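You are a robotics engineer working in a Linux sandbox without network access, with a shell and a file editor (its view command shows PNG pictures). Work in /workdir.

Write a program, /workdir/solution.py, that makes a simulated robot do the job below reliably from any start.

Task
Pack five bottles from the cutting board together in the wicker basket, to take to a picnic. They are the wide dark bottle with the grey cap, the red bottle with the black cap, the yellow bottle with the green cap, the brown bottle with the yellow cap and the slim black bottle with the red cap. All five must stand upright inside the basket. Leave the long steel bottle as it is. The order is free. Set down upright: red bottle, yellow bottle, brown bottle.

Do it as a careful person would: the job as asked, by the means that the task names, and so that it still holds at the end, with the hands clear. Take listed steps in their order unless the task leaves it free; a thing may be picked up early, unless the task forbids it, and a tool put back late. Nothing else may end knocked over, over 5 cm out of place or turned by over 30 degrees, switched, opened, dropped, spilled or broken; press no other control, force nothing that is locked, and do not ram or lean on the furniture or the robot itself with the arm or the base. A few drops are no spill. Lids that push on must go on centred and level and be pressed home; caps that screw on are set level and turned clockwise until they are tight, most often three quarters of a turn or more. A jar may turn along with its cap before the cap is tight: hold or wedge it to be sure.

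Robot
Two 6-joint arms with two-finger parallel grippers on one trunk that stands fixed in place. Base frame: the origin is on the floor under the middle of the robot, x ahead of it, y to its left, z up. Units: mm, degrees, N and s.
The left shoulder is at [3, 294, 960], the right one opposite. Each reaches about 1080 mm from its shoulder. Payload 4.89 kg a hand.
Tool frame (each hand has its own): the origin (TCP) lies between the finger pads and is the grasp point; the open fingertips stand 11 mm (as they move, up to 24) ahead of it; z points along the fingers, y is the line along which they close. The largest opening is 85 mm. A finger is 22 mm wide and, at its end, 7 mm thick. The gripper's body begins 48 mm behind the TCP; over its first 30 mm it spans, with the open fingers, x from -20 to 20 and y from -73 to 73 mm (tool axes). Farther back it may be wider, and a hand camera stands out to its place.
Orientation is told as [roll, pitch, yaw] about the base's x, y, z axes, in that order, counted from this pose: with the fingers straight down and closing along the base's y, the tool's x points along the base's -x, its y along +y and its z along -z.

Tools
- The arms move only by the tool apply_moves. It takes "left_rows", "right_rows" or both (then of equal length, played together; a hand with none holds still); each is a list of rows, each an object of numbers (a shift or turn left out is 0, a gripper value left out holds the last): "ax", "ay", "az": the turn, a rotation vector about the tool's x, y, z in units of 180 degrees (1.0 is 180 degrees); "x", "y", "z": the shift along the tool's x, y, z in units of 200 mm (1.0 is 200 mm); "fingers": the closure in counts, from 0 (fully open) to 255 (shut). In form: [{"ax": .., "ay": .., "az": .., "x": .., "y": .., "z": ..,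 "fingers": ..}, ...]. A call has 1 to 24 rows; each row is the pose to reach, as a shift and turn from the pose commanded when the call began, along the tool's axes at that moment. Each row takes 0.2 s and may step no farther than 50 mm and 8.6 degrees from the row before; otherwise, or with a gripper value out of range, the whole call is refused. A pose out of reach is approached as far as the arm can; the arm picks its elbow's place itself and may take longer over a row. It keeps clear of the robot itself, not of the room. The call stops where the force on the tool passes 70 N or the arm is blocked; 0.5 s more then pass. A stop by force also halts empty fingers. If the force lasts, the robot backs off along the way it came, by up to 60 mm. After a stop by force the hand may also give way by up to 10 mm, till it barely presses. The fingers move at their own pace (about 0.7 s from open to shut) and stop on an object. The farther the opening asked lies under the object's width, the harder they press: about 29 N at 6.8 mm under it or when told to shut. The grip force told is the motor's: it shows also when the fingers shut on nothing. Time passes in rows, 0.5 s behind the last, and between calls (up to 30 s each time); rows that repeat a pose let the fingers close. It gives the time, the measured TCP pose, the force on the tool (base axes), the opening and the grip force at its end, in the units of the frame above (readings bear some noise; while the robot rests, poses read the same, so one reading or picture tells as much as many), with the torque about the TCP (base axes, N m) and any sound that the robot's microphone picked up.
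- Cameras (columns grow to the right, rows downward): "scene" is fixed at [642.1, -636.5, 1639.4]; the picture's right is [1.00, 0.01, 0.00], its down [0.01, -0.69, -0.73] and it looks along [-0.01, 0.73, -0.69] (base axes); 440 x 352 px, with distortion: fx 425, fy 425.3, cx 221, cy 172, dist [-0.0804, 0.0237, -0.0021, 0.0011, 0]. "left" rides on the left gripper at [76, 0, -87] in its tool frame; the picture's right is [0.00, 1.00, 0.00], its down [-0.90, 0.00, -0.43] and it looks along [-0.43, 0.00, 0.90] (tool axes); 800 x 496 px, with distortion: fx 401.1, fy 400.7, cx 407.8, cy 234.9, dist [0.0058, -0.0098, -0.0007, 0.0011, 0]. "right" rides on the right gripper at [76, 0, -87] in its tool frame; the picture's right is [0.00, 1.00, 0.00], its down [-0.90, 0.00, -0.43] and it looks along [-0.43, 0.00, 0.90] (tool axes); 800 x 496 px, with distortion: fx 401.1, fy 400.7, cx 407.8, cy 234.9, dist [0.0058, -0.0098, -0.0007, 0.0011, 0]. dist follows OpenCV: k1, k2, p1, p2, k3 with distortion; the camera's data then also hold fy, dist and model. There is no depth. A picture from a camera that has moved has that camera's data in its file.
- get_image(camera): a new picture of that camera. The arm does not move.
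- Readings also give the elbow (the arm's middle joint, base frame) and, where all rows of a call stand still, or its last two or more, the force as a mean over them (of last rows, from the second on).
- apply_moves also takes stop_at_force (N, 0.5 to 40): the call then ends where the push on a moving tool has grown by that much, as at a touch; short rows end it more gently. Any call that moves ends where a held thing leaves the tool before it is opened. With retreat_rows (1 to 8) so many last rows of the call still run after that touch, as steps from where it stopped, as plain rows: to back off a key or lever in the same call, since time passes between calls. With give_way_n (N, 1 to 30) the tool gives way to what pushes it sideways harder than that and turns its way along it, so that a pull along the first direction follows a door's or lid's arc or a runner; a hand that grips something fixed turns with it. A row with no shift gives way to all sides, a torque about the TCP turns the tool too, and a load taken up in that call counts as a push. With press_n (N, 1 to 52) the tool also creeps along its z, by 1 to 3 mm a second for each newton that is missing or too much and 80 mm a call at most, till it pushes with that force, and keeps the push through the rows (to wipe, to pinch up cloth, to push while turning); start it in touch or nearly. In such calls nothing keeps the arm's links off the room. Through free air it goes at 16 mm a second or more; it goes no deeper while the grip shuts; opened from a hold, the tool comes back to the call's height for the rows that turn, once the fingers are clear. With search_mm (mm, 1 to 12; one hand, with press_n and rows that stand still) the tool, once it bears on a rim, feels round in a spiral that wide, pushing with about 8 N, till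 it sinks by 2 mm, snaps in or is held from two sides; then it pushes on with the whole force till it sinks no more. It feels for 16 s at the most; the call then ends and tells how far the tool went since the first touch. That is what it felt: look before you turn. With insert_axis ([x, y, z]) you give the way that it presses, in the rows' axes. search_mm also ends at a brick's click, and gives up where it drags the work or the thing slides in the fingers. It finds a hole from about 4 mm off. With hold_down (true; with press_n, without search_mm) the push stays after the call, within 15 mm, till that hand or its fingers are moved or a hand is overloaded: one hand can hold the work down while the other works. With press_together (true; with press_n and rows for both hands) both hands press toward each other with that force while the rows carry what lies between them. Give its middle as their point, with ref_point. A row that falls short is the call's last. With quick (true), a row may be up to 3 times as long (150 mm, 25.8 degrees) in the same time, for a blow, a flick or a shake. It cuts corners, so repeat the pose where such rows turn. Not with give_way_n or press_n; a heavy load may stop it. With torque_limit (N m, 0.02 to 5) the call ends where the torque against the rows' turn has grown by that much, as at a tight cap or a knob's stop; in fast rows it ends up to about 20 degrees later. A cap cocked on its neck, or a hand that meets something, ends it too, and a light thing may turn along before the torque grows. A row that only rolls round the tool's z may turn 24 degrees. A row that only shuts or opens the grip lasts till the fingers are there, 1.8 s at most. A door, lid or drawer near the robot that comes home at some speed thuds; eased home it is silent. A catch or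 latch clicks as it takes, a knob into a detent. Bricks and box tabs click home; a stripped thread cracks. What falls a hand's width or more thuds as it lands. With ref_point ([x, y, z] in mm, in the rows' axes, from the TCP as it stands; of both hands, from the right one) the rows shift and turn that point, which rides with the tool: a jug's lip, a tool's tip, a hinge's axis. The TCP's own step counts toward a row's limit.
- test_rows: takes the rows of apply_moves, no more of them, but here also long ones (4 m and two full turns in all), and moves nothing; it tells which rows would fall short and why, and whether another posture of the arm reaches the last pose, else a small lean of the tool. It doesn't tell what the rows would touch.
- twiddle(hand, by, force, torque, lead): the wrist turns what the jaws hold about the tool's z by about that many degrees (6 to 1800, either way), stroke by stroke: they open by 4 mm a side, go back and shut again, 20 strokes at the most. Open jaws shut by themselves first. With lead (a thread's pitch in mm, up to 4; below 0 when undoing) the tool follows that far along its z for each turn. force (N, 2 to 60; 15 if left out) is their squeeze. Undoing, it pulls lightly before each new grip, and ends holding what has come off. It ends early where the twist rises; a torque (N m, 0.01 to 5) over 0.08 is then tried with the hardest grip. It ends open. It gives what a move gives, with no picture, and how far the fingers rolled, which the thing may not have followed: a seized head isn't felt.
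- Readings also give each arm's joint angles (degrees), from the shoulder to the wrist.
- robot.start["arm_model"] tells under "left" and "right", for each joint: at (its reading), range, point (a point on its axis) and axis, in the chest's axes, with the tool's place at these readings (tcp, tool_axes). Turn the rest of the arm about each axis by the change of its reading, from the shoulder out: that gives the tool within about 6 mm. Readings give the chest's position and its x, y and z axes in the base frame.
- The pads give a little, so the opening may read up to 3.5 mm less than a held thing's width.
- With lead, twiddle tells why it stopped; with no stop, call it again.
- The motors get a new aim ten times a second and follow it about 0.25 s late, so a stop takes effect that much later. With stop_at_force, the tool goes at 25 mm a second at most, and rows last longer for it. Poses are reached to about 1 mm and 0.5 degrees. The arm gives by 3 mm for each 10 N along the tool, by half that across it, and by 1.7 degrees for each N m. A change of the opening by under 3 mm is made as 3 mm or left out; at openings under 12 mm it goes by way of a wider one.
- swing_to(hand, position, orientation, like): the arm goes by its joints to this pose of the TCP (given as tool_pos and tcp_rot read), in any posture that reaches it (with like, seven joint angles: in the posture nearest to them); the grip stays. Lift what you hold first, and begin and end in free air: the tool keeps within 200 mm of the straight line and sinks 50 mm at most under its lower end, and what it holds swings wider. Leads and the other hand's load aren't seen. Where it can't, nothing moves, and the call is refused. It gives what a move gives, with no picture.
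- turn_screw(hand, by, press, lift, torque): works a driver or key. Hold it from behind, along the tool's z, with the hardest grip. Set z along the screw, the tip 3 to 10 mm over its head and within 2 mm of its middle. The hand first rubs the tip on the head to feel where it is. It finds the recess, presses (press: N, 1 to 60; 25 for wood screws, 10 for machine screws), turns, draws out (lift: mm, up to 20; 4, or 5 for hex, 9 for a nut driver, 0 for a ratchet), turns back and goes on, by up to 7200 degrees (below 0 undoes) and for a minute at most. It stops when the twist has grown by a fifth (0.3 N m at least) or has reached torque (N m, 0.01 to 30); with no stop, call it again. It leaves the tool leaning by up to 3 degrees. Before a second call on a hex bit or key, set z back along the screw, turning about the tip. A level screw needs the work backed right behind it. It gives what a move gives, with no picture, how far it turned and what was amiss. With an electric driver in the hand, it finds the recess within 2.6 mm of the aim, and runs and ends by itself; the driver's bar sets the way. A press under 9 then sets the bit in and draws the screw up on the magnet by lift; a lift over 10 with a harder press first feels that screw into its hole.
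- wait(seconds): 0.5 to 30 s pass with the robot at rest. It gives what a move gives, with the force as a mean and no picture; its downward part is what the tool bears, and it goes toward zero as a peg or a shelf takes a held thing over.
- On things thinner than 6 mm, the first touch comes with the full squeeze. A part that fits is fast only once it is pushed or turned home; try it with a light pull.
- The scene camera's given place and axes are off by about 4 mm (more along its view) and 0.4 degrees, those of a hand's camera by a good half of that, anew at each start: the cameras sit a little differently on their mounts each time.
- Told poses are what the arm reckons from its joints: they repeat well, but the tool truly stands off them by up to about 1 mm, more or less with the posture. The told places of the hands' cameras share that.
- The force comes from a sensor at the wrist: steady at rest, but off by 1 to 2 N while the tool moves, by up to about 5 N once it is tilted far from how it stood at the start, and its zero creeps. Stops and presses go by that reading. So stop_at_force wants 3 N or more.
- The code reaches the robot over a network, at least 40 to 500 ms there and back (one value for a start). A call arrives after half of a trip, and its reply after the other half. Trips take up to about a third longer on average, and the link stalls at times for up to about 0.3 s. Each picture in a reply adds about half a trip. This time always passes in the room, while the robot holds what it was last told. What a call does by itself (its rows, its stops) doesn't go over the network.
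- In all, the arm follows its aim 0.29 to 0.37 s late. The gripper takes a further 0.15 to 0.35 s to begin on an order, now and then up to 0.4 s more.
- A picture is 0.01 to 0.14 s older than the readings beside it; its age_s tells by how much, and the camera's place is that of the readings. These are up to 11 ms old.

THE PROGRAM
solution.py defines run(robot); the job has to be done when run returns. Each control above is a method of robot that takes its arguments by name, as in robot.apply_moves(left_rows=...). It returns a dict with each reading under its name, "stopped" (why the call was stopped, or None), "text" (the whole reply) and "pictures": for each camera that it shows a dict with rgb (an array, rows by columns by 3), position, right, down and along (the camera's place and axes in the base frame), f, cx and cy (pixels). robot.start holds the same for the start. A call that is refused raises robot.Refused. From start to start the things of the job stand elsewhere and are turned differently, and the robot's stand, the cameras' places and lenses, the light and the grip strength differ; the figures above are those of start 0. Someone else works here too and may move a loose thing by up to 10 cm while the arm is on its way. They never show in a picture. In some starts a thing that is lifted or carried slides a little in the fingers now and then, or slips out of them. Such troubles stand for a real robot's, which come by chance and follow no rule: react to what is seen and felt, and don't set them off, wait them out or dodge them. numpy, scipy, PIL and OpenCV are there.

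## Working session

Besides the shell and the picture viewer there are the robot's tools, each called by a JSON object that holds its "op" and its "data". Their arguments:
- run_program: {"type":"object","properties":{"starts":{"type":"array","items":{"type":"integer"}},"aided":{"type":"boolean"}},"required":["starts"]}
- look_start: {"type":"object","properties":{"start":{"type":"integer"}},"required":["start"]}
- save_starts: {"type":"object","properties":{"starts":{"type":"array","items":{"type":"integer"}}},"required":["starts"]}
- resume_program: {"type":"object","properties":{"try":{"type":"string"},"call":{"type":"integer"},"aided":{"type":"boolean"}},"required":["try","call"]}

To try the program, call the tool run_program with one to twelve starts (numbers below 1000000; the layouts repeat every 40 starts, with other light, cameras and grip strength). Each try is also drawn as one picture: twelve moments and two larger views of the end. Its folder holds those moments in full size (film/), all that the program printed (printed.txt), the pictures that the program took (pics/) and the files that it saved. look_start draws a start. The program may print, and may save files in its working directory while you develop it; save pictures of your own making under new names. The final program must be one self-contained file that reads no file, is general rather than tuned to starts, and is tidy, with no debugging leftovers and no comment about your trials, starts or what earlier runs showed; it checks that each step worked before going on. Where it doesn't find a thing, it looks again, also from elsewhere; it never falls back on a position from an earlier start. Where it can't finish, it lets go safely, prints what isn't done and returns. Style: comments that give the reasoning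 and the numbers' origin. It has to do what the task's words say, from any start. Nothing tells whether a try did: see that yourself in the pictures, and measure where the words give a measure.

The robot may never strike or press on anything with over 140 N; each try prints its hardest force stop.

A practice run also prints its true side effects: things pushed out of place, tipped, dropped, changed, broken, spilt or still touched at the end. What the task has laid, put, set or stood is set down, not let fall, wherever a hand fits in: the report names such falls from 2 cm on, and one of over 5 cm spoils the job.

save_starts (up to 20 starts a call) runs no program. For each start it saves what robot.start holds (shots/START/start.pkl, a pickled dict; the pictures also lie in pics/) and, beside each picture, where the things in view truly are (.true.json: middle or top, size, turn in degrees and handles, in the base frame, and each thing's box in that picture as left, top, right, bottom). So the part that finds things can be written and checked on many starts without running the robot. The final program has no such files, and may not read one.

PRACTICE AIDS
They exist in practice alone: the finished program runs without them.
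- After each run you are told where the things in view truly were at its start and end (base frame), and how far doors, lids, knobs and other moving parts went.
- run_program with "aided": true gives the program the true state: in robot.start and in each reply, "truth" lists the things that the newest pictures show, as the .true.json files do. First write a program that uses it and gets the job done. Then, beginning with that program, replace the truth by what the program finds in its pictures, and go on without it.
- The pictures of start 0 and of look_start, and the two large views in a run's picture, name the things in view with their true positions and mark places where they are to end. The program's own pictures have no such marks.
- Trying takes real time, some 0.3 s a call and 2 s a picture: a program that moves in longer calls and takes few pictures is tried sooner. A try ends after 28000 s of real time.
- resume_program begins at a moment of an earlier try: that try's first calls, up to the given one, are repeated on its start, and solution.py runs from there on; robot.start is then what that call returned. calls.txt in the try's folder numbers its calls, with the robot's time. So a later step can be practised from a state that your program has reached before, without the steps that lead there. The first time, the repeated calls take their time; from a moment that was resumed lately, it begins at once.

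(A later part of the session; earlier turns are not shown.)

```bash
cd /workdir && ls && wc -l src/* dev/* && cat src/a_geometry.py
```

```text
dev
pics
runs
shots
solution.py
src
start0
     252 src/a_geometry.py
     240 src/b_vision.py
     180 src/c_plan.py
      59 src/d_hand.py
     244 src/e_job.py
     150 dev/R3.npy
   10537 dev/S.pkl
      70 dev/aided.py
       1 dev/build.sh
      21 dev/cam.py
      19 dev/common.py
      22 dev/conf.py
      12 dev/data.py
      33 dev/kin.py
       9 dev/list.py
    8227 dev/m0.png
    8111 dev/m1.png
   10194 dev/m2.png
      13 dev/mont.py
    6404 dev/o.png
    9924 dev/o2.png
      61 dev/spy.py
      46 dev/stats.py
       8 dev/t1.py
      24 dev/t2.py
      26 dev/t3.py
      14 dev/t4.py
      14 dev/t5.py
      20 dev/t6.py
      21 dev/t7.py
      20 dev/t8.py
       7 dev/t9.py
      37 dev/tplan.py
   55020 total
"""Pack five bottles from the cutting board upright into the wicker basket."""

import functools
import heapq
import itertools
from dataclasses import dataclass
from typing import NamedTuple

import cv2
import numpy as np
from scipy.optimize import least_squares, minimize
from scipy.spatial.transform import Rotation

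UP = np.array([0.0, 0.0, 1.0])
BOARD_Z = 934.0
BOARD_HALF = np.array([200.0, 202.0])
FRIDGE_GAP = 58.0
BASKET_FLOOR_Z = BOARD_Z + 5
RIM_Z = BOARD_Z + 97
BASKET_HALF = np.array([92.3, 67.5])
BASKET_CORNER = 26.0
RIM_RADIUS = 5.2


def unit(v):
    return v / np.linalg.norm(v, axis=-1, keepdims=True)


def heading(degrees):
    a = np.radians(degrees)
    return np.stack([np.cos(a), np.sin(a), np.zeros_like(a)], -1)


def rounded_box(points, half, corner=0.0):
    """Signed distance from a centred box with rounded corners, in any dimension."""
    q = np.abs(points) - (half - corner)
    return np.linalg.norm(np.maximum(q, 0), axis=-1) + np.minimum(q.max(-1), 0) - corner


class Kind:
    def __init__(self, name, body_colour, cap_colour, outline):
        self.name, self.body_colour, self.cap_colour = name, body_colour, cap_colour
        self.outline = np.array(outline, float)
        self.radius = self.outline[0, 0]
        self.cap_radius, self.height = self.outline[-1]
        self.cap_height = self.height - self.outline[-2, 1]
        self.grip_depth = min(10.0, self.cap_height - 10)

    def radius_at(self, height):
        return np.interp(height, self.outline[:, 1], self.outline[:, 0])

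    def distances(self):
        radius, height = np.meshgrid(np.arange(0, 120, 0.5), np.arange(-80, 260, 0.5), indexing="ij")
        inside = (radius <= self.radius_at(height)) & (height >= 0) & (height <= self.height)
        away = [cv2.distanceTransform(m.astype(np.uint8), cv2.DIST_L2, 5) for m in (~inside, inside)]
        return (away[0] - away[1]) / 2


GREENS = Kind("wide dark bottle", "violet", "grey", [(37, 0), (37, 106), (35, 115), (28, 126), (29.5, 130), (29.5, 146)])
SOY = Kind("slim black bottle", "black", "red", [(28, 0), (28, 108), (24, 128), (13, 157), (15.7, 160), (15.7, 180)])
LEMON = Kind("yellow bottle", "yellow", "green", [(25, 0), (25, 82), (22, 97), (13, 117), (15.7, 120), (15.7, 140)])
SESAME = Kind("brown bottle", "brown", "yellow", [(24, 0), (24, 90), (21, 106), (13, 127), (15.7, 130), (15.7, 150)])
HOT = Kind("red bottle", "red", "dull", [(22, 0), (22, 90), (19.5, 106), (13, 127), (15.7, 130), (15.7, 150)])
KINDS = (GREENS, SOY, LEMON, SESAME, HOT)


@dataclass(eq=False)
class Bottle:
    kind: Kind
    top: np.ndarray
    axis: np.ndarray

    @classmethod
    def standing(cls, kind, xy, floor):
        return cls(kind, np.array([xy[0], xy[1], floor + kind.height]), UP)

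    @property
    def foot(self):
        return self.top - self.kind.height * self.axis

    @property
    def lean(self):
        return np.degrees(np.arccos(np.clip(self.axis[2], -1, 1)))

    def distance(self, points):
        offset = points - self.foot
        height = offset @ self.axis
        radius = np.sqrt(np.maximum(np.einsum("...i,...i", offset, offset) - height ** 2, 0))
        table = self.kind.distances
        return table[np.minimum(2 * radius + 0.5, len(table) - 1).astype(int),
                     np.clip(2 * height + 160.5, 0, table.shape[1] - 1).astype(int)]

    def spokes(self, count):
        side = unit(np.cross(self.axis, [0.6, 0.8, 0.0] if abs(self.axis[2]) > 0.5 else UP))
        return heading(np.arange(count) * 360 / count) @ np.array([side, np.cross(self.axis, side), self.axis])

    def surface(self):
        heights = np.linspace(0, self.kind.height, 14)
        rings = self.kind.radius_at(heights)[:, None, None] * self.spokes(16)
        return (self.foot + heights[:, None, None] * self.axis + rings).reshape(-1, 3)


@dataclass(eq=False)
class Basket:
    middle: np.ndarray
    yaw: float

    @property
    def axes(self):
        return heading(np.array([self.yaw, self.yaw + 90]))[:, :2]

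    def local(self, points):
        return (points[..., :2] - self.middle) @ self.axes.T

    def world(self, local):
        return self.middle + local @ self.axes

    def floor(self, point):
        return BASKET_FLOOR_Z if self.depth_inside(point) > 0 else BOARD_Z

    def depth_inside(self, points):
        return -rounded_box(self.local(points), BASKET_HALF, BASKET_CORNER)

    def distance(self, points):
        aside = np.abs(self.depth_inside(points) + RIM_RADIUS) - RIM_RADIUS
        above = points[..., 2] - (RIM_Z + RIM_RADIUS)
        return np.hypot(np.maximum(aside, 0), np.maximum(above, 0)) + np.minimum(np.maximum(aside, above), 0)


@dataclass(eq=False)
class Block:
    low: np.ndarray
    high: np.ndarray

    def distance(self, points):
        return rounded_box(points - (self.low + self.high) / 2, (self.high - self.low) / 2)


def room_blocks(board):
    def block(x, y, top):
        return Block(np.array([board[0] + x[0], board[1] + y[0], 0]), np.array([board[0] + x[1], board[1] + y[1], top]))
    wall = BOARD_HALF[1] + FRIDGE_GAP
    return [block((-260, 600), (-1500, wall), BOARD_Z),
            block((-380, 600), (wall, 1500), 1900),
            block((130, 600), (-350, 110), BOARD_Z + 85),
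            block((230, 600), (-1500, wall), BOARD_Z + 170),
            block((-260, 600), (-1500, -430), BOARD_Z + 170)]


class Pose(NamedTuple):
    p: np.ndarray
    R: np.ndarray

    def shifted(self, by):
        return Pose(self.p + by, self.R)

    def carry(self, bottle):
        return Bottle(bottle.kind, self.p + self.R @ bottle.top, self.R @ bottle.axis)

    def relative(self, bottle):
        return Bottle(bottle.kind, (bottle.top - self.p) @ self.R, bottle.axis @ self.R)


FINGERS_DOWN = np.diag([-1.0, 1.0, -1.0])


def hand_axes(azimuth, tilt):
    ahead = heading(azimuth)
    sin, cos = (f(np.radians(tilt))[..., None] for f in (np.sin, np.cos))
    x, z = cos * ahead + sin * UP, sin * ahead - cos * UP
    return np.stack([x, np.cross(z, x), z], -1)


def turn_between(a, b):
    return Rotation.from_matrix(a.R.T @ b.R).as_rotvec(degrees=True)


def blend(a, b, shares):
    turns = Rotation.from_rotvec(shares[:, None] * turn_between(a, b), degrees=True)
    return Pose(a.p + shares[:, None] * (b.p - a.p), a.R @ turns.as_matrix())


SHOULDER = np.array([60.0, -420.0, 960.0])
UPPER_ARM, FOREARM, WRIST_ASIDE, WRIST_AHEAD, TOOL_LENGTH = 425.0, 392.0, 134.0, 100.0, 242.1
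LINK_RADIUS = 50.0


def solve_arm(pose):
    def dot(a, b):
        return np.einsum("...i,...i", a, b)
    x, z = pose.R[..., 0], pose.R[..., 2]
    wrist = pose.p - TOOL_LENGTH * z - SHOULDER
    pan = np.arctan2(wrist[..., 1], wrist[..., 0]) - np.arcsin(
        WRIST_ASIDE / np.maximum(np.hypot(wrist[..., 0], wrist[..., 1]), WRIST_ASIDE))
    ahead, left = heading(np.degrees(pan)), heading(np.degrees(pan) + 90)
    link = unit(np.cross(z, left) + 1e-9)
    knuckle = wrist - WRIST_AHEAD * link
    out, up = dot(knuckle, ahead), knuckle[..., 2]
    bend = np.arccos(np.clip((out ** 2 + up ** 2 - UPPER_ARM ** 2 - FOREARM ** 2) / (2 * UPPER_ARM * FOREARM), -1, 1))
    lift = np.arctan2(out, up) - np.arctan2(FOREARM * np.sin(bend), UPPER_ARM + FOREARM * np.cos(bend))
    pitch = lift + bend - np.arctan2(-link[..., 2], dot(link, ahead))
    swivel = np.arccos(np.clip(dot(z, left), -1, 1))
    roll = np.arctan2(dot(np.cross(x, link), z), -dot(link, x))
    joints = np.degrees(np.stack([pan, lift, 0 * pan, bend, pitch, swivel, roll], -1))
    elbow = UPPER_ARM * (np.sin(lift)[..., None] * ahead + np.cos(lift)[..., None] * UP)
    forearm_end = knuckle - WRIST_ASIDE * left
    chain = [wrist - 10 * z, knuckle + 15 * left, forearm_end - 20 * left, elbow]
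    links = [a + s * (b - a) for a, b in zip(chain, chain[1:]) for s in np.linspace(0, 1, 6)]
    return joints, SHOULDER + np.stack(links, -2)


def reachable(pose, spare=0.0):
    joints = solve_arm(pose)[0]
    low = np.array([-100, -60, -1, 12 + spare, 0, 30, -60])
    high = np.array([100, 100, 1, 135, 205, 150, 172 - spare / 2])
    return ((joints > low) & (joints < high)).all(-1)


def box_skin(x, y, z):
    sides = [np.linspace(a, b, int((b - a) / 9) + 2) for a, b in (x, y, z)]
    grid = np.stack(np.meshgrid(*sides, indexing="ij"), -1)
    skin = np.ones(grid.shape[:3], bool)
    skin[1:-1, 1:-1, 1:-1] = False
    return grid[skin]


def finger_boxes(opening):
    inner = opening / 2
    tip = 11 + np.sqrt(57.5 ** 2 - (inner - 5.7) ** 2) - 44
    return [((-11, 11), (inner, inner + 8), (tip - 8, tip)),
            ((-12, 12), (inner, inner + 16), (tip - 38, tip - 8)),
            ((-14, 14), (inner + 4, inner + 32), (tip - 58, tip - 40)),
            ((-20, 20), (min(inner, 10), inner + 14), (-78, tip - 46)),
            ((-14, 14), (30, max(inner + 32, 68)), (-94, tip - 62))]


@functools.lru_cache(maxsize=None)
def hand_points(opening):
    finger = np.vstack([box_skin(*box) for box in finger_boxes(opening)])
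    rings = [radius * heading(np.arange(0, 360, 15)) + z * UP
             for radius, z in [(28, -80), (38, -90)] + [(41, z) for z in range(-105, -240, -20)]]
    return np.vstack([finger, finger * [1, -1, 1], *rings,
                      box_skin((-56, -48), (-22, 22), (-126, -72)),
                      box_skin((85, 103), (-24, 24), (-118, -74))])


def clearances(poses, points, obstacles):
    cloud = poses.p[..., None, :] + points @ np.swapaxes(poses.R, -1, -2)
    links = solve_arm(poses)[1]
    return np.stack([np.minimum(thing.distance(cloud).min(-1), thing.distance(links).min(-1) - LINK_RADIUS)
                     for thing in obstacles], -1)
```

```bash
cd /workdir && cat src/b_vision.py
```

```text
COLOURS = {
    "green": [((80, 150), (0.25, 1), (0.06, 1))],
    "yellow": [((38, 66), (0.5, 1), (0.15, 1))],
    "red": [((-12, 9), (0.6, 1), (0.1, 1))],
    "brown": [((14, 31), (0.9, 1), (0.12, 1))],
    "black": [((-180, 180), (0, 1), (0, 0.16)), ((-180, 180), (0, 0.45), (0, 0.3))],
    "dull": [((-180, 180), (0, 1), (0, 0.14)), ((-180, 180), (0, 0.45), (0, 0.4)), ((-180, 180), (0, 0.15), (0, 1))],
    "grey": [((-180, 180), (0, 0.42), (0.2, 1))],
    "violet": [((-140, -8), (0.15, 1), (0.04, 1))],
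    "wood": [((14, 32), (0.6, 1), (0.1, 1))],
    "wicker": [((31, 42), (0.52, 0.88), (0.25, 1))],
}


def ramp(value, zero, one):
    return np.clip((value - zero) / (one - zero), 0, 1)


def mean(values, weights, least=1e-6):
    return (values * weights).sum(-1) / np.maximum(weights.sum(-1), least)


class View:
    def __init__(self, picture, pose, opening):
        self.position = np.array(picture["position"], float)
        lens = np.array([[picture["f"], 0, picture["cx"]], [0, picture["fy"], picture["cy"]], [0, 0, 1.0]])
        self.matrix = lens @ np.array([picture["right"], picture["down"], picture["along"]])
        rgb = cv2.undistort(np.asarray(picture["rgb"], np.float32) / 255, lens, np.array(picture["dist"], float))
        rgb = cv2.GaussianBlur(rgb, (0, 0), 0.8)
        self.tones = np.log(rgb + 0.06)
        self.hsv = cv2.cvtColor(rgb, cv2.COLOR_RGB2HSV)
        self.hsv[..., 0] = (self.hsv[..., 0] + 180) % 360 - 180
        self.pose, self.opening, self.focal_length, self.maps = pose, opening, picture["f"], {}
        self.clear = np.zeros(rgb.shape[:2], np.float32)
        self.clear[4:-4, 4:-4] = 1
        for x, y, z in finger_boxes(opening):
            for side in (1, -1):
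                corners = np.array(list(itertools.product(x, y, np.maximum(z, -70)))) * [1, side, 1]
                self.hide(pose.p + corners @ pose.R.T)

    def pixels(self, points):
        seen = (points - self.position) @ self.matrix.T
        return np.clip(seen[..., :2] / np.maximum(seen[..., 2:], 1), -3000, 3000).astype(np.float32)

    def pixel_size(self, point):
        return np.linalg.norm(point - self.position) / self.focal_length

    def hide(self, points):
        cv2.fillConvexPoly(self.clear, cv2.convexHull(self.pixels(points)).astype(np.int32), 0)

    def colour(self, name):
        if name not in self.maps:
            shares = []
            for ranges in COLOURS[name]:
                low, high = np.array(ranges, np.float32).T
                soft = np.array([5, 0.1, max(0.4 * max(low[2], high[2] % 1), 0.01)], np.float32)
                shares.append(np.clip(1 + np.minimum(self.hsv - low, high - self.hsv) / soft, 0, 1).prod(-1))
            self.maps[name] = np.max(shares, 0)
        return self.maps[name]

    def read(self, image, points):
        pixels = self.pixels(points)
        values = cv2.remap(image, pixels.reshape(-1, *pixels.shape[-2:]), None, cv2.INTER_LINEAR)
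        return values.reshape(*points.shape[:-1], *image.shape[2:])

    def contrast(self, points, across):
        step = np.linalg.norm(self.read(self.tones, points + across) - self.read(self.tones, points - across), axis=-1)
        return step / (step + 0.35)


def finger_offset(view):
    y, z = np.meshgrid(view.opening / 2 + np.arange(-4, 13, 0.1), np.arange(-14.0, 6))
    edges = []
    for side in (1, -1):
        face = view.pose.p + np.stack([np.full_like(y, 11), side * y, z], -1) @ view.pose.R.T
        edges.append(np.median(np.diff(view.read(view.tones, face).mean(-1)), 0))
    return (np.correlate(*edges, "full").argmax() - len(edges[0]) + 1) * 0.1 / 2


def plane(middle, half, step, z):
    x, y = np.meshgrid(*(m + np.arange(-half, half + step / 2, step) for m in middle[:2]), indexing="ij")
    return np.stack([x, y, np.full_like(x, z)], -1)


class Aspect:
    """How a batch of bottles stands to a camera."""

    def __init__(self, view, tops, axes):
        self.tops, toward = tops, view.position - tops
        side = unit(np.cross(axes, toward) + [1e-6, 0, 0])
        self.frame = np.stack([np.cross(side, axes), side, np.broadcast_to(axes, side.shape)], -2)
        self.camera = np.einsum("nij,nj->ni", self.frame, toward)[:, None]

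    def place(self, points):
        return self.tops[:, None] + points @ self.frame


def cap_match(view, kind, aspect, probe):
    spokes = heading(np.arange(5.0, 360, 10))
    above = aspect.camera[..., 2]
    facing = (aspect.camera * spokes).sum(-1) > kind.cap_radius
    lower = np.where(above > 0, facing, np.where(above < -kind.cap_height, ~facing, np.arange(36) % 2 == 0))
    outline = kind.cap_radius * spokes - kind.cap_height * lower[..., None] * UP
    seen = view.read(view.clear, aspect.place(outline + 1.5 * spokes))
    fill = view.read(view.colour(kind.cap_colour), aspect.place(0.7 * outline - 0.15 * kind.cap_height * UP))
    edge = view.contrast(aspect.place(outline), probe * spokes @ aspect.frame)
    return mean(edge * (0.4 + 0.6 * fill), seen) * ramp(mean(fill, seen), 0, 0.7), seen.mean(-1)


def body_match(view, kind, aspect):
    angle, height = (a.ravel() for a in np.meshgrid(np.arange(15.0, 360, 30), np.linspace(0.58, 0.82, 4) * kind.height))
    skin = kind.radius_at(height)[:, None] * heading(angle) + (height - kind.height)[:, None] * UP
    slope = (kind.radius_at(height - 3) - kind.radius_at(height + 3)) / 6
    rays = unit(aspect.camera - skin)
    shown = np.maximum((rays * (heading(angle) + slope[:, None] * UP)).sum(-1), 0)
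    for level in (0, -kind.cap_height):
        crossing = skin + rays * (level - skin[:, 2:]) / np.maximum(rays[..., 2:], 1e-3)
        shown *= np.linalg.norm(crossing[..., :2], axis=-1) > kind.cap_radius + 2
    shown *= view.read(view.clear, aspect.place(skin))
    fill = view.read(view.colour(kind.body_colour), aspect.place(skin))
    return ramp(((fill * shown).sum(-1) + 0.3) / (shown.sum(-1) + 0.6), 0.05, 0.55)


class Sighting(NamedTuple):
    bottle: Bottle
    cap: float
    body: float
    seen: float


def sight(view, bottle, reach=7.5):
    kind, top = bottle.kind, bottle.top
    for half, step, probe in ((reach, 1.5, 1.5), (1.5, 0.3, 0.7)):
        tops = plane(top, half, step, top[2]).reshape(-1, 3)
        scores, seen = cap_match(view, kind, Aspect(view, tops, bottle.axis), probe)
        top = tops[np.argmax(scores * ramp(seen, 0.2, 0.6))]
    aspect = Aspect(view, top[None], bottle.axis)
    score, seen = cap_match(view, kind, aspect, max(1.0, 1.8 * view.pixel_size(top)))
    return Sighting(Bottle(kind, top, bottle.axis), score[0], body_match(view, kind, aspect)[0], seen[0])


def likely_standing(view, kind, board, basket):
    tops = plane(board, 260, 2.5, BOARD_Z + kind.height)
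    tops[basket.depth_inside(tops) > 0, 2] = BASKET_FLOOR_Z + kind.height
    cap = cv2.blur(view.read(view.colour(kind.cap_colour), tops), (7, 7))
    body = cv2.blur(view.read(view.colour(kind.body_colour), tops - 0.25 * kind.height * UP), (3, 3))
    reach = 2 * int(kind.radius / 2.5) + 3
    tops = tops[(cap > 0.5) & (cv2.dilate(body, np.ones((reach, reach))) > 0.3)]
    if not len(tops):
        return []
    aspect = Aspect(view, tops, UP)
    scores, seen = cap_match(view, kind, aspect, 1.5)
    scores *= body_match(view, kind, aspect) * (seen > 0.6)
    found = []
    while len(found) < 3 and scores.max() > 0.2:
        found.append(Bottle(kind, tops[scores.argmax()], UP))
        scores[np.linalg.norm(tops - found[-1].top, axis=1) < 14] = 0
    return found


def strongest_place(views, colour, middle, half, z, kernels):
    places = plane(middle, half, 4.0, z)
    evidence = sum((view.read(view.colour(colour), places) - 0.4) * view.read(view.clear, places) for view in views)
    scores = np.array([cv2.filter2D(evidence, -1, k.astype(np.float32), borderType=cv2.BORDER_CONSTANT) for k in kernels])
    which, *cell = np.unravel_index(scores.argmax(), scores.shape)
    return which, places[tuple(cell)][:2], scores.max() / len(views)


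def find_board(views, middle):
    beyond = rounded_box(plane([0, 0], 240, 4.0, 0)[..., :2], BOARD_HALF)
    kernel = np.where(np.abs(beyond) < 30, -np.sign(beyond), 0.0)
    _, board, score = strongest_place(views, "wood", middle, 480, BOARD_Z, [kernel / np.abs(kernel).sum()])
    return board, score


def rim_match(view, poses, probe):
    """poses (N,3) x, y, yaw"""
    line = heading(np.arange(2.0, 360, 4))[:, :2] * 100
    for _ in range(6):
        line *= 1 - (rounded_box(line, BASKET_HALF, BASKET_CORNER) - RIM_RADIUS)[:, None] / 130
    line = np.c_[line, np.zeros(len(line))]
    turns = Rotation.from_euler("z", -poses[:, 2:], degrees=True).as_matrix()
    points = line @ turns + np.c_[poses[:, :2], np.full(len(poses), RIM_Z)][:, None]
    across = unit(np.cross(np.roll(points, 1, 1) - np.roll(points, -1, 1), view.position - points))
    bright = view.tones[..., :2].mean(-1)
    edges = 0
    for side in (across, -across):
        step = view.read(bright, points + (RIM_RADIUS - probe) * side) - view.read(bright, points + (RIM_RADIUS + probe) * side)
        edges = edges + np.maximum(step, 0) / (np.abs(step) + 0.3) / 2
    seen = view.read(view.clear, points)
    return mean(edges * (0.3 + 0.7 * view.read(view.colour("wicker"), points)), seen), seen.mean(-1)


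def refit_basket(views, basket):
    pose = np.array([*basket.middle, basket.yaw])
    grid = np.array(list(itertools.product(np.arange(-3.0, 4), repeat=3))) * [1, 1, 0.7]
    for step, probe in ((2.0, 2.5), (0.7, 1.3), (0.25, 1.3)):
        scores, seen = np.moveaxis([rim_match(view, pose + step * grid, probe) for view in views], 0, -1)
        strayed = np.linalg.norm((pose + step * grid - [*basket.middle, basket.yaw]) * [1, 1, 6], axis=1)
        best = (mean(scores, seen) - 0.001 * strayed).argmax()
        pose = pose + step * grid[best]
    scores, seen = np.moveaxis([rim_match(view, pose[None], 2.5) for view in views], 0, -1)[:, 0]
    return Basket(pose[:2], pose[2]), mean(scores, seen), seen.max()


def find_basket(views, board):
    yaws, cells = np.arange(0.0, 180, 5), plane([0, 0], 140, 4.0, 0)
    kernels = []
    for yaw in yaws:
        aside = np.abs(Basket(np.zeros(2), yaw).depth_inside(cells) + RIM_RADIUS)
        kernels.append((aside < 5) - 0.5 * (np.abs(aside - 13) < 5))
    which, middle, _ = strongest_place(views, "wicker", board, 360, RIM_Z, kernels)
    return refit_basket(views, Basket(middle, yaws[which]))


SURE = 0.3


def confirm(view, bottle, others=(), reach=12):
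    """The bottle as this view shows it near where it is expected; False if it isn't there; None if hidden."""
    ray = bottle.top + np.arange(20, 200, 8)[:, None] * unit(view.position - bottle.top)
    if any(other.distance(ray).min() < bottle.kind.cap_radius for other in others if other.kind is not bottle.kind):
        return None
    found = sight(view, bottle, reach)
    if found.cap * max(found.body, 0.7) > SURE and found.seen > 0.6:
        return found.bottle
    return False if cap_match(view, bottle.kind, Aspect(view, bottle.top[None], bottle.axis), 1.0)[1][0] > 0.9 else None


def find_standing(views, kind, board, basket):
    best, best_score = None, SURE
    for guess in [guess for view in views for guess in likely_standing(view, kind, board, basket)]:
        sightings = sorted((s for s in (sight(view, guess) for view in views) if s.seen > 0.6),
                           key=lambda s: -s.cap * s.body)
        if len(sightings) > 1 and sightings[1].cap * sightings[1].body > best_score:
            best_score = sightings[1].cap * sightings[1].body
            best = Bottle(kind, np.mean([s.bottle.top for s in sightings[:2]], 0), UP)
    return best
```

```bash
cd /workdir && cat src/c_plan.py src/d_hand.py
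```

```text
GRIP_AHEAD = 8.0
TILTS = np.arange(0.0, 71, 10)
AZIMUTHS = np.arange(10.0, 141, 10)
ROUTE_CLEARANCES = (24.0, 12.0)
LIFT = 170.0


def pick_opening(kind):
    return min(2 * kind.cap_radius + 24, 85.0)


def release_opening(kind):
    return 2 * kind.cap_radius + 14


def cap_grasp(bottle, axes):
    return Pose(bottle.top - bottle.kind.grip_depth * UP - GRIP_AHEAD * axes[..., 2], axes)


def risk(clearance):
    return np.exp(-np.minimum(clearance, 40) / 4)


def find_route(start, goal, points, obstacles):
    for clearance in ROUTE_CLEARANCES:
        route = shortest_route(start, goal, points, obstacles, clearance)
        if route:
            return route
    return None


def shortest_route(start, goal, points, obstacles, clearance):
    ends = Pose(np.array([start.p, goal.p]), np.array([start.R, goal.R]))
    needed = np.minimum(clearance, clearances(ends, points, obstacles).min(0) - 1.5)

    def free(poses):
        return reachable(poses, -3) & (clearances(poses, points, obstacles) >= needed).all(-1)

    def length(a, b):
        return np.linalg.norm(b.p - a.p) + 2 * np.linalg.norm(turn_between(a, b))

    nodes = [start, goal]
    for end in (start, goal):
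        home = np.degrees(np.arctan2(*(SHOULDER - end.p)[1::-1]))
        backs = [0 * UP] + [far * heading(home + aside) for far in (45, 110) for aside in (0, -45, 45)]
        places = np.array([end.p + back + rise * UP for back in backs for rise in (0, 45, 90, 130, 170)])
        usable = free(Pose(places, np.broadcast_to(end.R, (len(places), 3, 3))))
        nodes += [Pose(place, end.R) for place in places[usable]]
    lengths = functools.cache(lambda i, j: length(nodes[i], nodes[j]))
    queue, settled = [(0.0, 0.0, [0])], set()
    while queue:
        _, so_far, path = heapq.heappop(queue)
        here = path[-1]
        if here in settled:
            continue
        if len(path) > 1:
            shares = np.linspace(0, 1, int(lengths(path[-2], here) / 14) + 3)[1:-1]
            poses = blend(nodes[path[-2]], nodes[here], shares)
            if not all(free(Pose(poses.p[i::3], poses.R[i::3])).all() for i in range(min(3, len(shares)))):
                continue
        if here == 1:
            return [nodes[i] for i in path[1:]]
        settled.add(here)
        for other in set(range(len(nodes))) - settled:
            total = so_far + lengths(here, other) + 40
            heapq.heappush(queue, (total + lengths(other, 1), total, path + [other]))
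    return None


def packing_gaps(places, radii, count):
    first, second = np.triu_indices(len(radii), 1)
    first, second = first[first < count], second[first < count]
    between = np.linalg.norm(places[first] - places[second], axis=1) - radii[first] - radii[second]
    walls = BASKET_HALF - np.abs(places[:count]) - radii[:count, None]
    corners = -rounded_box(places[:count], BASKET_HALF, BASKET_CORNER) - radii[:count]
    return np.concatenate([between, walls.ravel(), corners])


def widen_gaps(kinds, places, packed):
    radii = np.array([kind.radius for kind in [*kinds, *packed]])
    fixed = np.reshape(list(packed.values()), (-1, 2))

    def gaps(x):
        return packing_gaps(np.vstack([x[:-1].reshape(-1, 2), fixed]), radii, len(kinds))

    x = minimize(lambda x: -x[-1] - np.minimum(gaps(x), 14).sum() / 50, np.append(places, 0), method="SLSQP",
                 constraints={"type": "ineq", "fun": lambda x: gaps(x) - x[-1]},
                 options={"maxiter": 40, "ftol": 1e-3}).x
    return gaps(x).min(), dict(zip(kinds, x[:-1].reshape(-1, 2)))


def packings(kinds, packed):
    found = []
    if not packed and len(kinds) == len(KINDS):
        rows = np.array([[35, 23], [-50, 30], [-60, -30], [0, -37], [60, -37]])
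        for small in itertools.permutations(KINDS[2:]):
            gap, places = widen_gaps([*KINDS[:2], *small], rows, {})
            found += [(gap, {kind: place * mirror for kind, place in places.items()})
                      for mirror in itertools.product((1, -1), repeat=2)]
        return found
    random = np.random.default_rng(0)
    for _ in range(12 * len(kinds)):
        gap, places = widen_gaps(kinds, random.uniform(-1, 1, (len(kinds), 2)) * (BASKET_HALF - 28), packed)
        if all(max(np.linalg.norm(places[k] - other[k]) for k in kinds) > 12 for _, other in found):
            found.append((gap, places))
    best = max(gap for gap, _ in found)
    return sorted((f for f in found if f[0] > best - 2), key=lambda f: -f[0])[:12]


class GraspTable:
    def __init__(self, bottle, opening, rise, fixed, others=()):
        self.axes = hand_axes(*np.meshgrid(AZIMUTHS, TILTS))
        poses = cap_grasp(bottle, self.axes)
        usable = reachable(poses, 6) & reachable(poses.shifted(rise * UP), 3)
        self.others, self.fixed = [other.kind for other in others], len(fixed)
        self.room = np.full((*usable.shape, len(fixed) + len(others)), -99.0)
        if usable.any():
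            self.room[usable] = clearances(Pose(poses.p[usable], poses.R[usable]), hand_points(opening), [*fixed, *others])
        self.bias = 1e-4 * np.abs(AZIMUTHS - 55) + 0.02 * ~reachable(poses.shifted(LIFT / 2 * UP))

    def costs(self, present=()):
        columns = [*range(self.fixed)] + [self.fixed + i for i, kind in enumerate(self.others) if kind in present]
        return risk(self.room[..., columns]).sum(-1) + self.bias


def drop_table(target, basket, fixed, others=()):
    table = GraspTable(target, release_opening(target.kind), LIFT, fixed, others)
    table.bias += 2e-4 * (50 + heading(AZIMUTHS)[:, :2] @ (target.top[:2] - basket.middle))
    return table


def carry_route(start, goal, held, obstacles):
    points = np.vstack([hand_points(2 * held.kind.cap_radius), held.surface()])
    rises = [rise for rise in np.arange(25, goal.p[2] - start.p[2], 15) if reachable(start.shifted(rise * UP), 3)]
    for lifted in (start.shifted(rise * UP) for rise in rises[::-4]) if rises else [start]:
        route = find_route(lifted, goal, points, obstacles)
        if route:
            return [lifted, *route]
    return None


class Step(NamedTuple):
    cost: float
    kind: Kind
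    pick_axes: np.ndarray
    drop_axes: np.ndarray
    places: dict

    @property
    def grasp(self):
        return self.kind, round(self.pick_axes[2, 2], 2)


def possible_steps(waiting, packed, basket, fixed):
    kinds = tuple(bottle.kind for bottle in waiting)
    fixed = [*fixed, basket, *packed]
    picks = {b.kind: GraspTable(b, pick_opening(b.kind), 25, fixed, [o for o in waiting if o is not b])
             for b in waiting}
    steps = []
    for gap, places in packings(kinds, {b.kind: basket.local(b.top) for b in packed}):
        targets = [Bottle.standing(kind, basket.world(places[kind]), BASKET_FLOOR_Z) for kind in kinds]
        drops = {b.kind: drop_table(b, basket, fixed, [o for o in targets if o is not b]) for b in targets}

        @functools.cache
        def first_steps(left):
            options = []
            for kind in left:
                pick, drop = picks[kind].costs(left), drops[kind].costs(set(kinds) - set(left))
                rest = tuple(k for k in left if k is not kind)
                after = min(step.cost for step in first_steps(rest)) if rest else 10 * risk(gap)
                totals = pick.min(1) + drop.min(1) + 3e-4 * np.abs(TILTS - 30) + after
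                options += [Step(totals[t], kind, picks[kind].axes[t, pick[t].argmin()],
                                 drops[kind].axes[t, drop[t].argmin()], places)
                            for t in range(len(TILTS)) if max(pick[t].min(), drop[t].min()) < risk(2)]
            return options or [Step(1e3 * len(left), None, None, None, places)]

        steps += [step for step in first_steps(kinds) if step.kind]
    return sorted(steps, key=lambda step: step.cost)


ROW_TIME, ROW_TURN, ROWS_PER_CALL = 0.2, 8.0, 24
FREE_SPEED, CARRY_SPEED, FEEL_SPEED, TOUCH_SPEED = 200.0, 75.0, 25.0, 7.5
FULL_OPENING = 85.3


class Hand:
    def __init__(self, robot, side):
        self.robot, self.side = robot, side
        self.note(robot.start)

    def note(self, reply):
        turn = Rotation.from_euler("xyz", reply[f"{self.side}_tcp_rot"], degrees=True).as_matrix()
        self.pose = Pose(np.array(reply[f"{self.side}_tool_pos"]), turn @ FINGERS_DOWN)
        self.width = reply[f"{self.side}_width"]
        self.force = np.array(reply[f"{self.side}_wrist_force"])
        self.stopped = reply.get("stopped")

    def play(self, poses, opening=None, **options):
        rows = []
        for pose in poses:
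            shift, turn = (pose.p - self.pose.p) @ self.pose.R / 200, turn_between(self.pose, pose) / 180
            rows.append(dict(zip(("x", "y", "z", "ax", "ay", "az"), map(float, [*shift, *turn]))))
            if opening is not None:
                rows[-1]["fingers"] = round(255 * (1 - opening / FULL_OPENING))
        self.note(self.robot.apply_moves(**{f"{self.side}_rows": rows}, **options))

    def is_at(self, pose, mm, degrees):
        return np.linalg.norm(pose.p - self.pose.p) < mm and np.linalg.norm(turn_between(self.pose, pose)) < degrees

    def move(self, goal, speed=FREE_SPEED, opening=None, **options):
        while True:
            steps = max(np.linalg.norm(goal.p - self.pose.p) / (speed * ROW_TIME),
                        np.linalg.norm(turn_between(self.pose, goal)) / (ROW_TURN * np.sqrt(speed / FREE_SPEED)))
            eased = "stop_at_force" not in options
            rows = int(steps * (1.5 if eased else 1)) + 1
            calls = rows // (ROWS_PER_CALL - 1) + 1
            shares = np.linspace(0, 1, rows // calls + 2)[1:]
            if eased:
                shares = np.append(shares * shares * (3 - 2 * shares), 1)
            poses = [Pose(p, R) for p, R in zip(*blend(self.pose, goal, shares / calls))]
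            self.play(poses, opening, **options)
            if self.stopped or not self.is_at(poses[-1], 8, 4):
                return False
            if calls == 1:
                return True

    def settle(self, goal):
        if not self.is_at(goal, 0.6, 0.3):
            self.move(goal, CARRY_SPEED)

    def grip(self, opening):
        self.play([self.pose], opening)

    def swing(self, pose):
        turn = Rotation.from_matrix(pose.R @ FINGERS_DOWN).as_euler("xyz", degrees=True)
        self.note(self.robot.swing_to(hand=self.side, position=pose.p.tolist(), orientation=turn.tolist(),
                                      like=solve_arm(pose)[0].tolist()))
```

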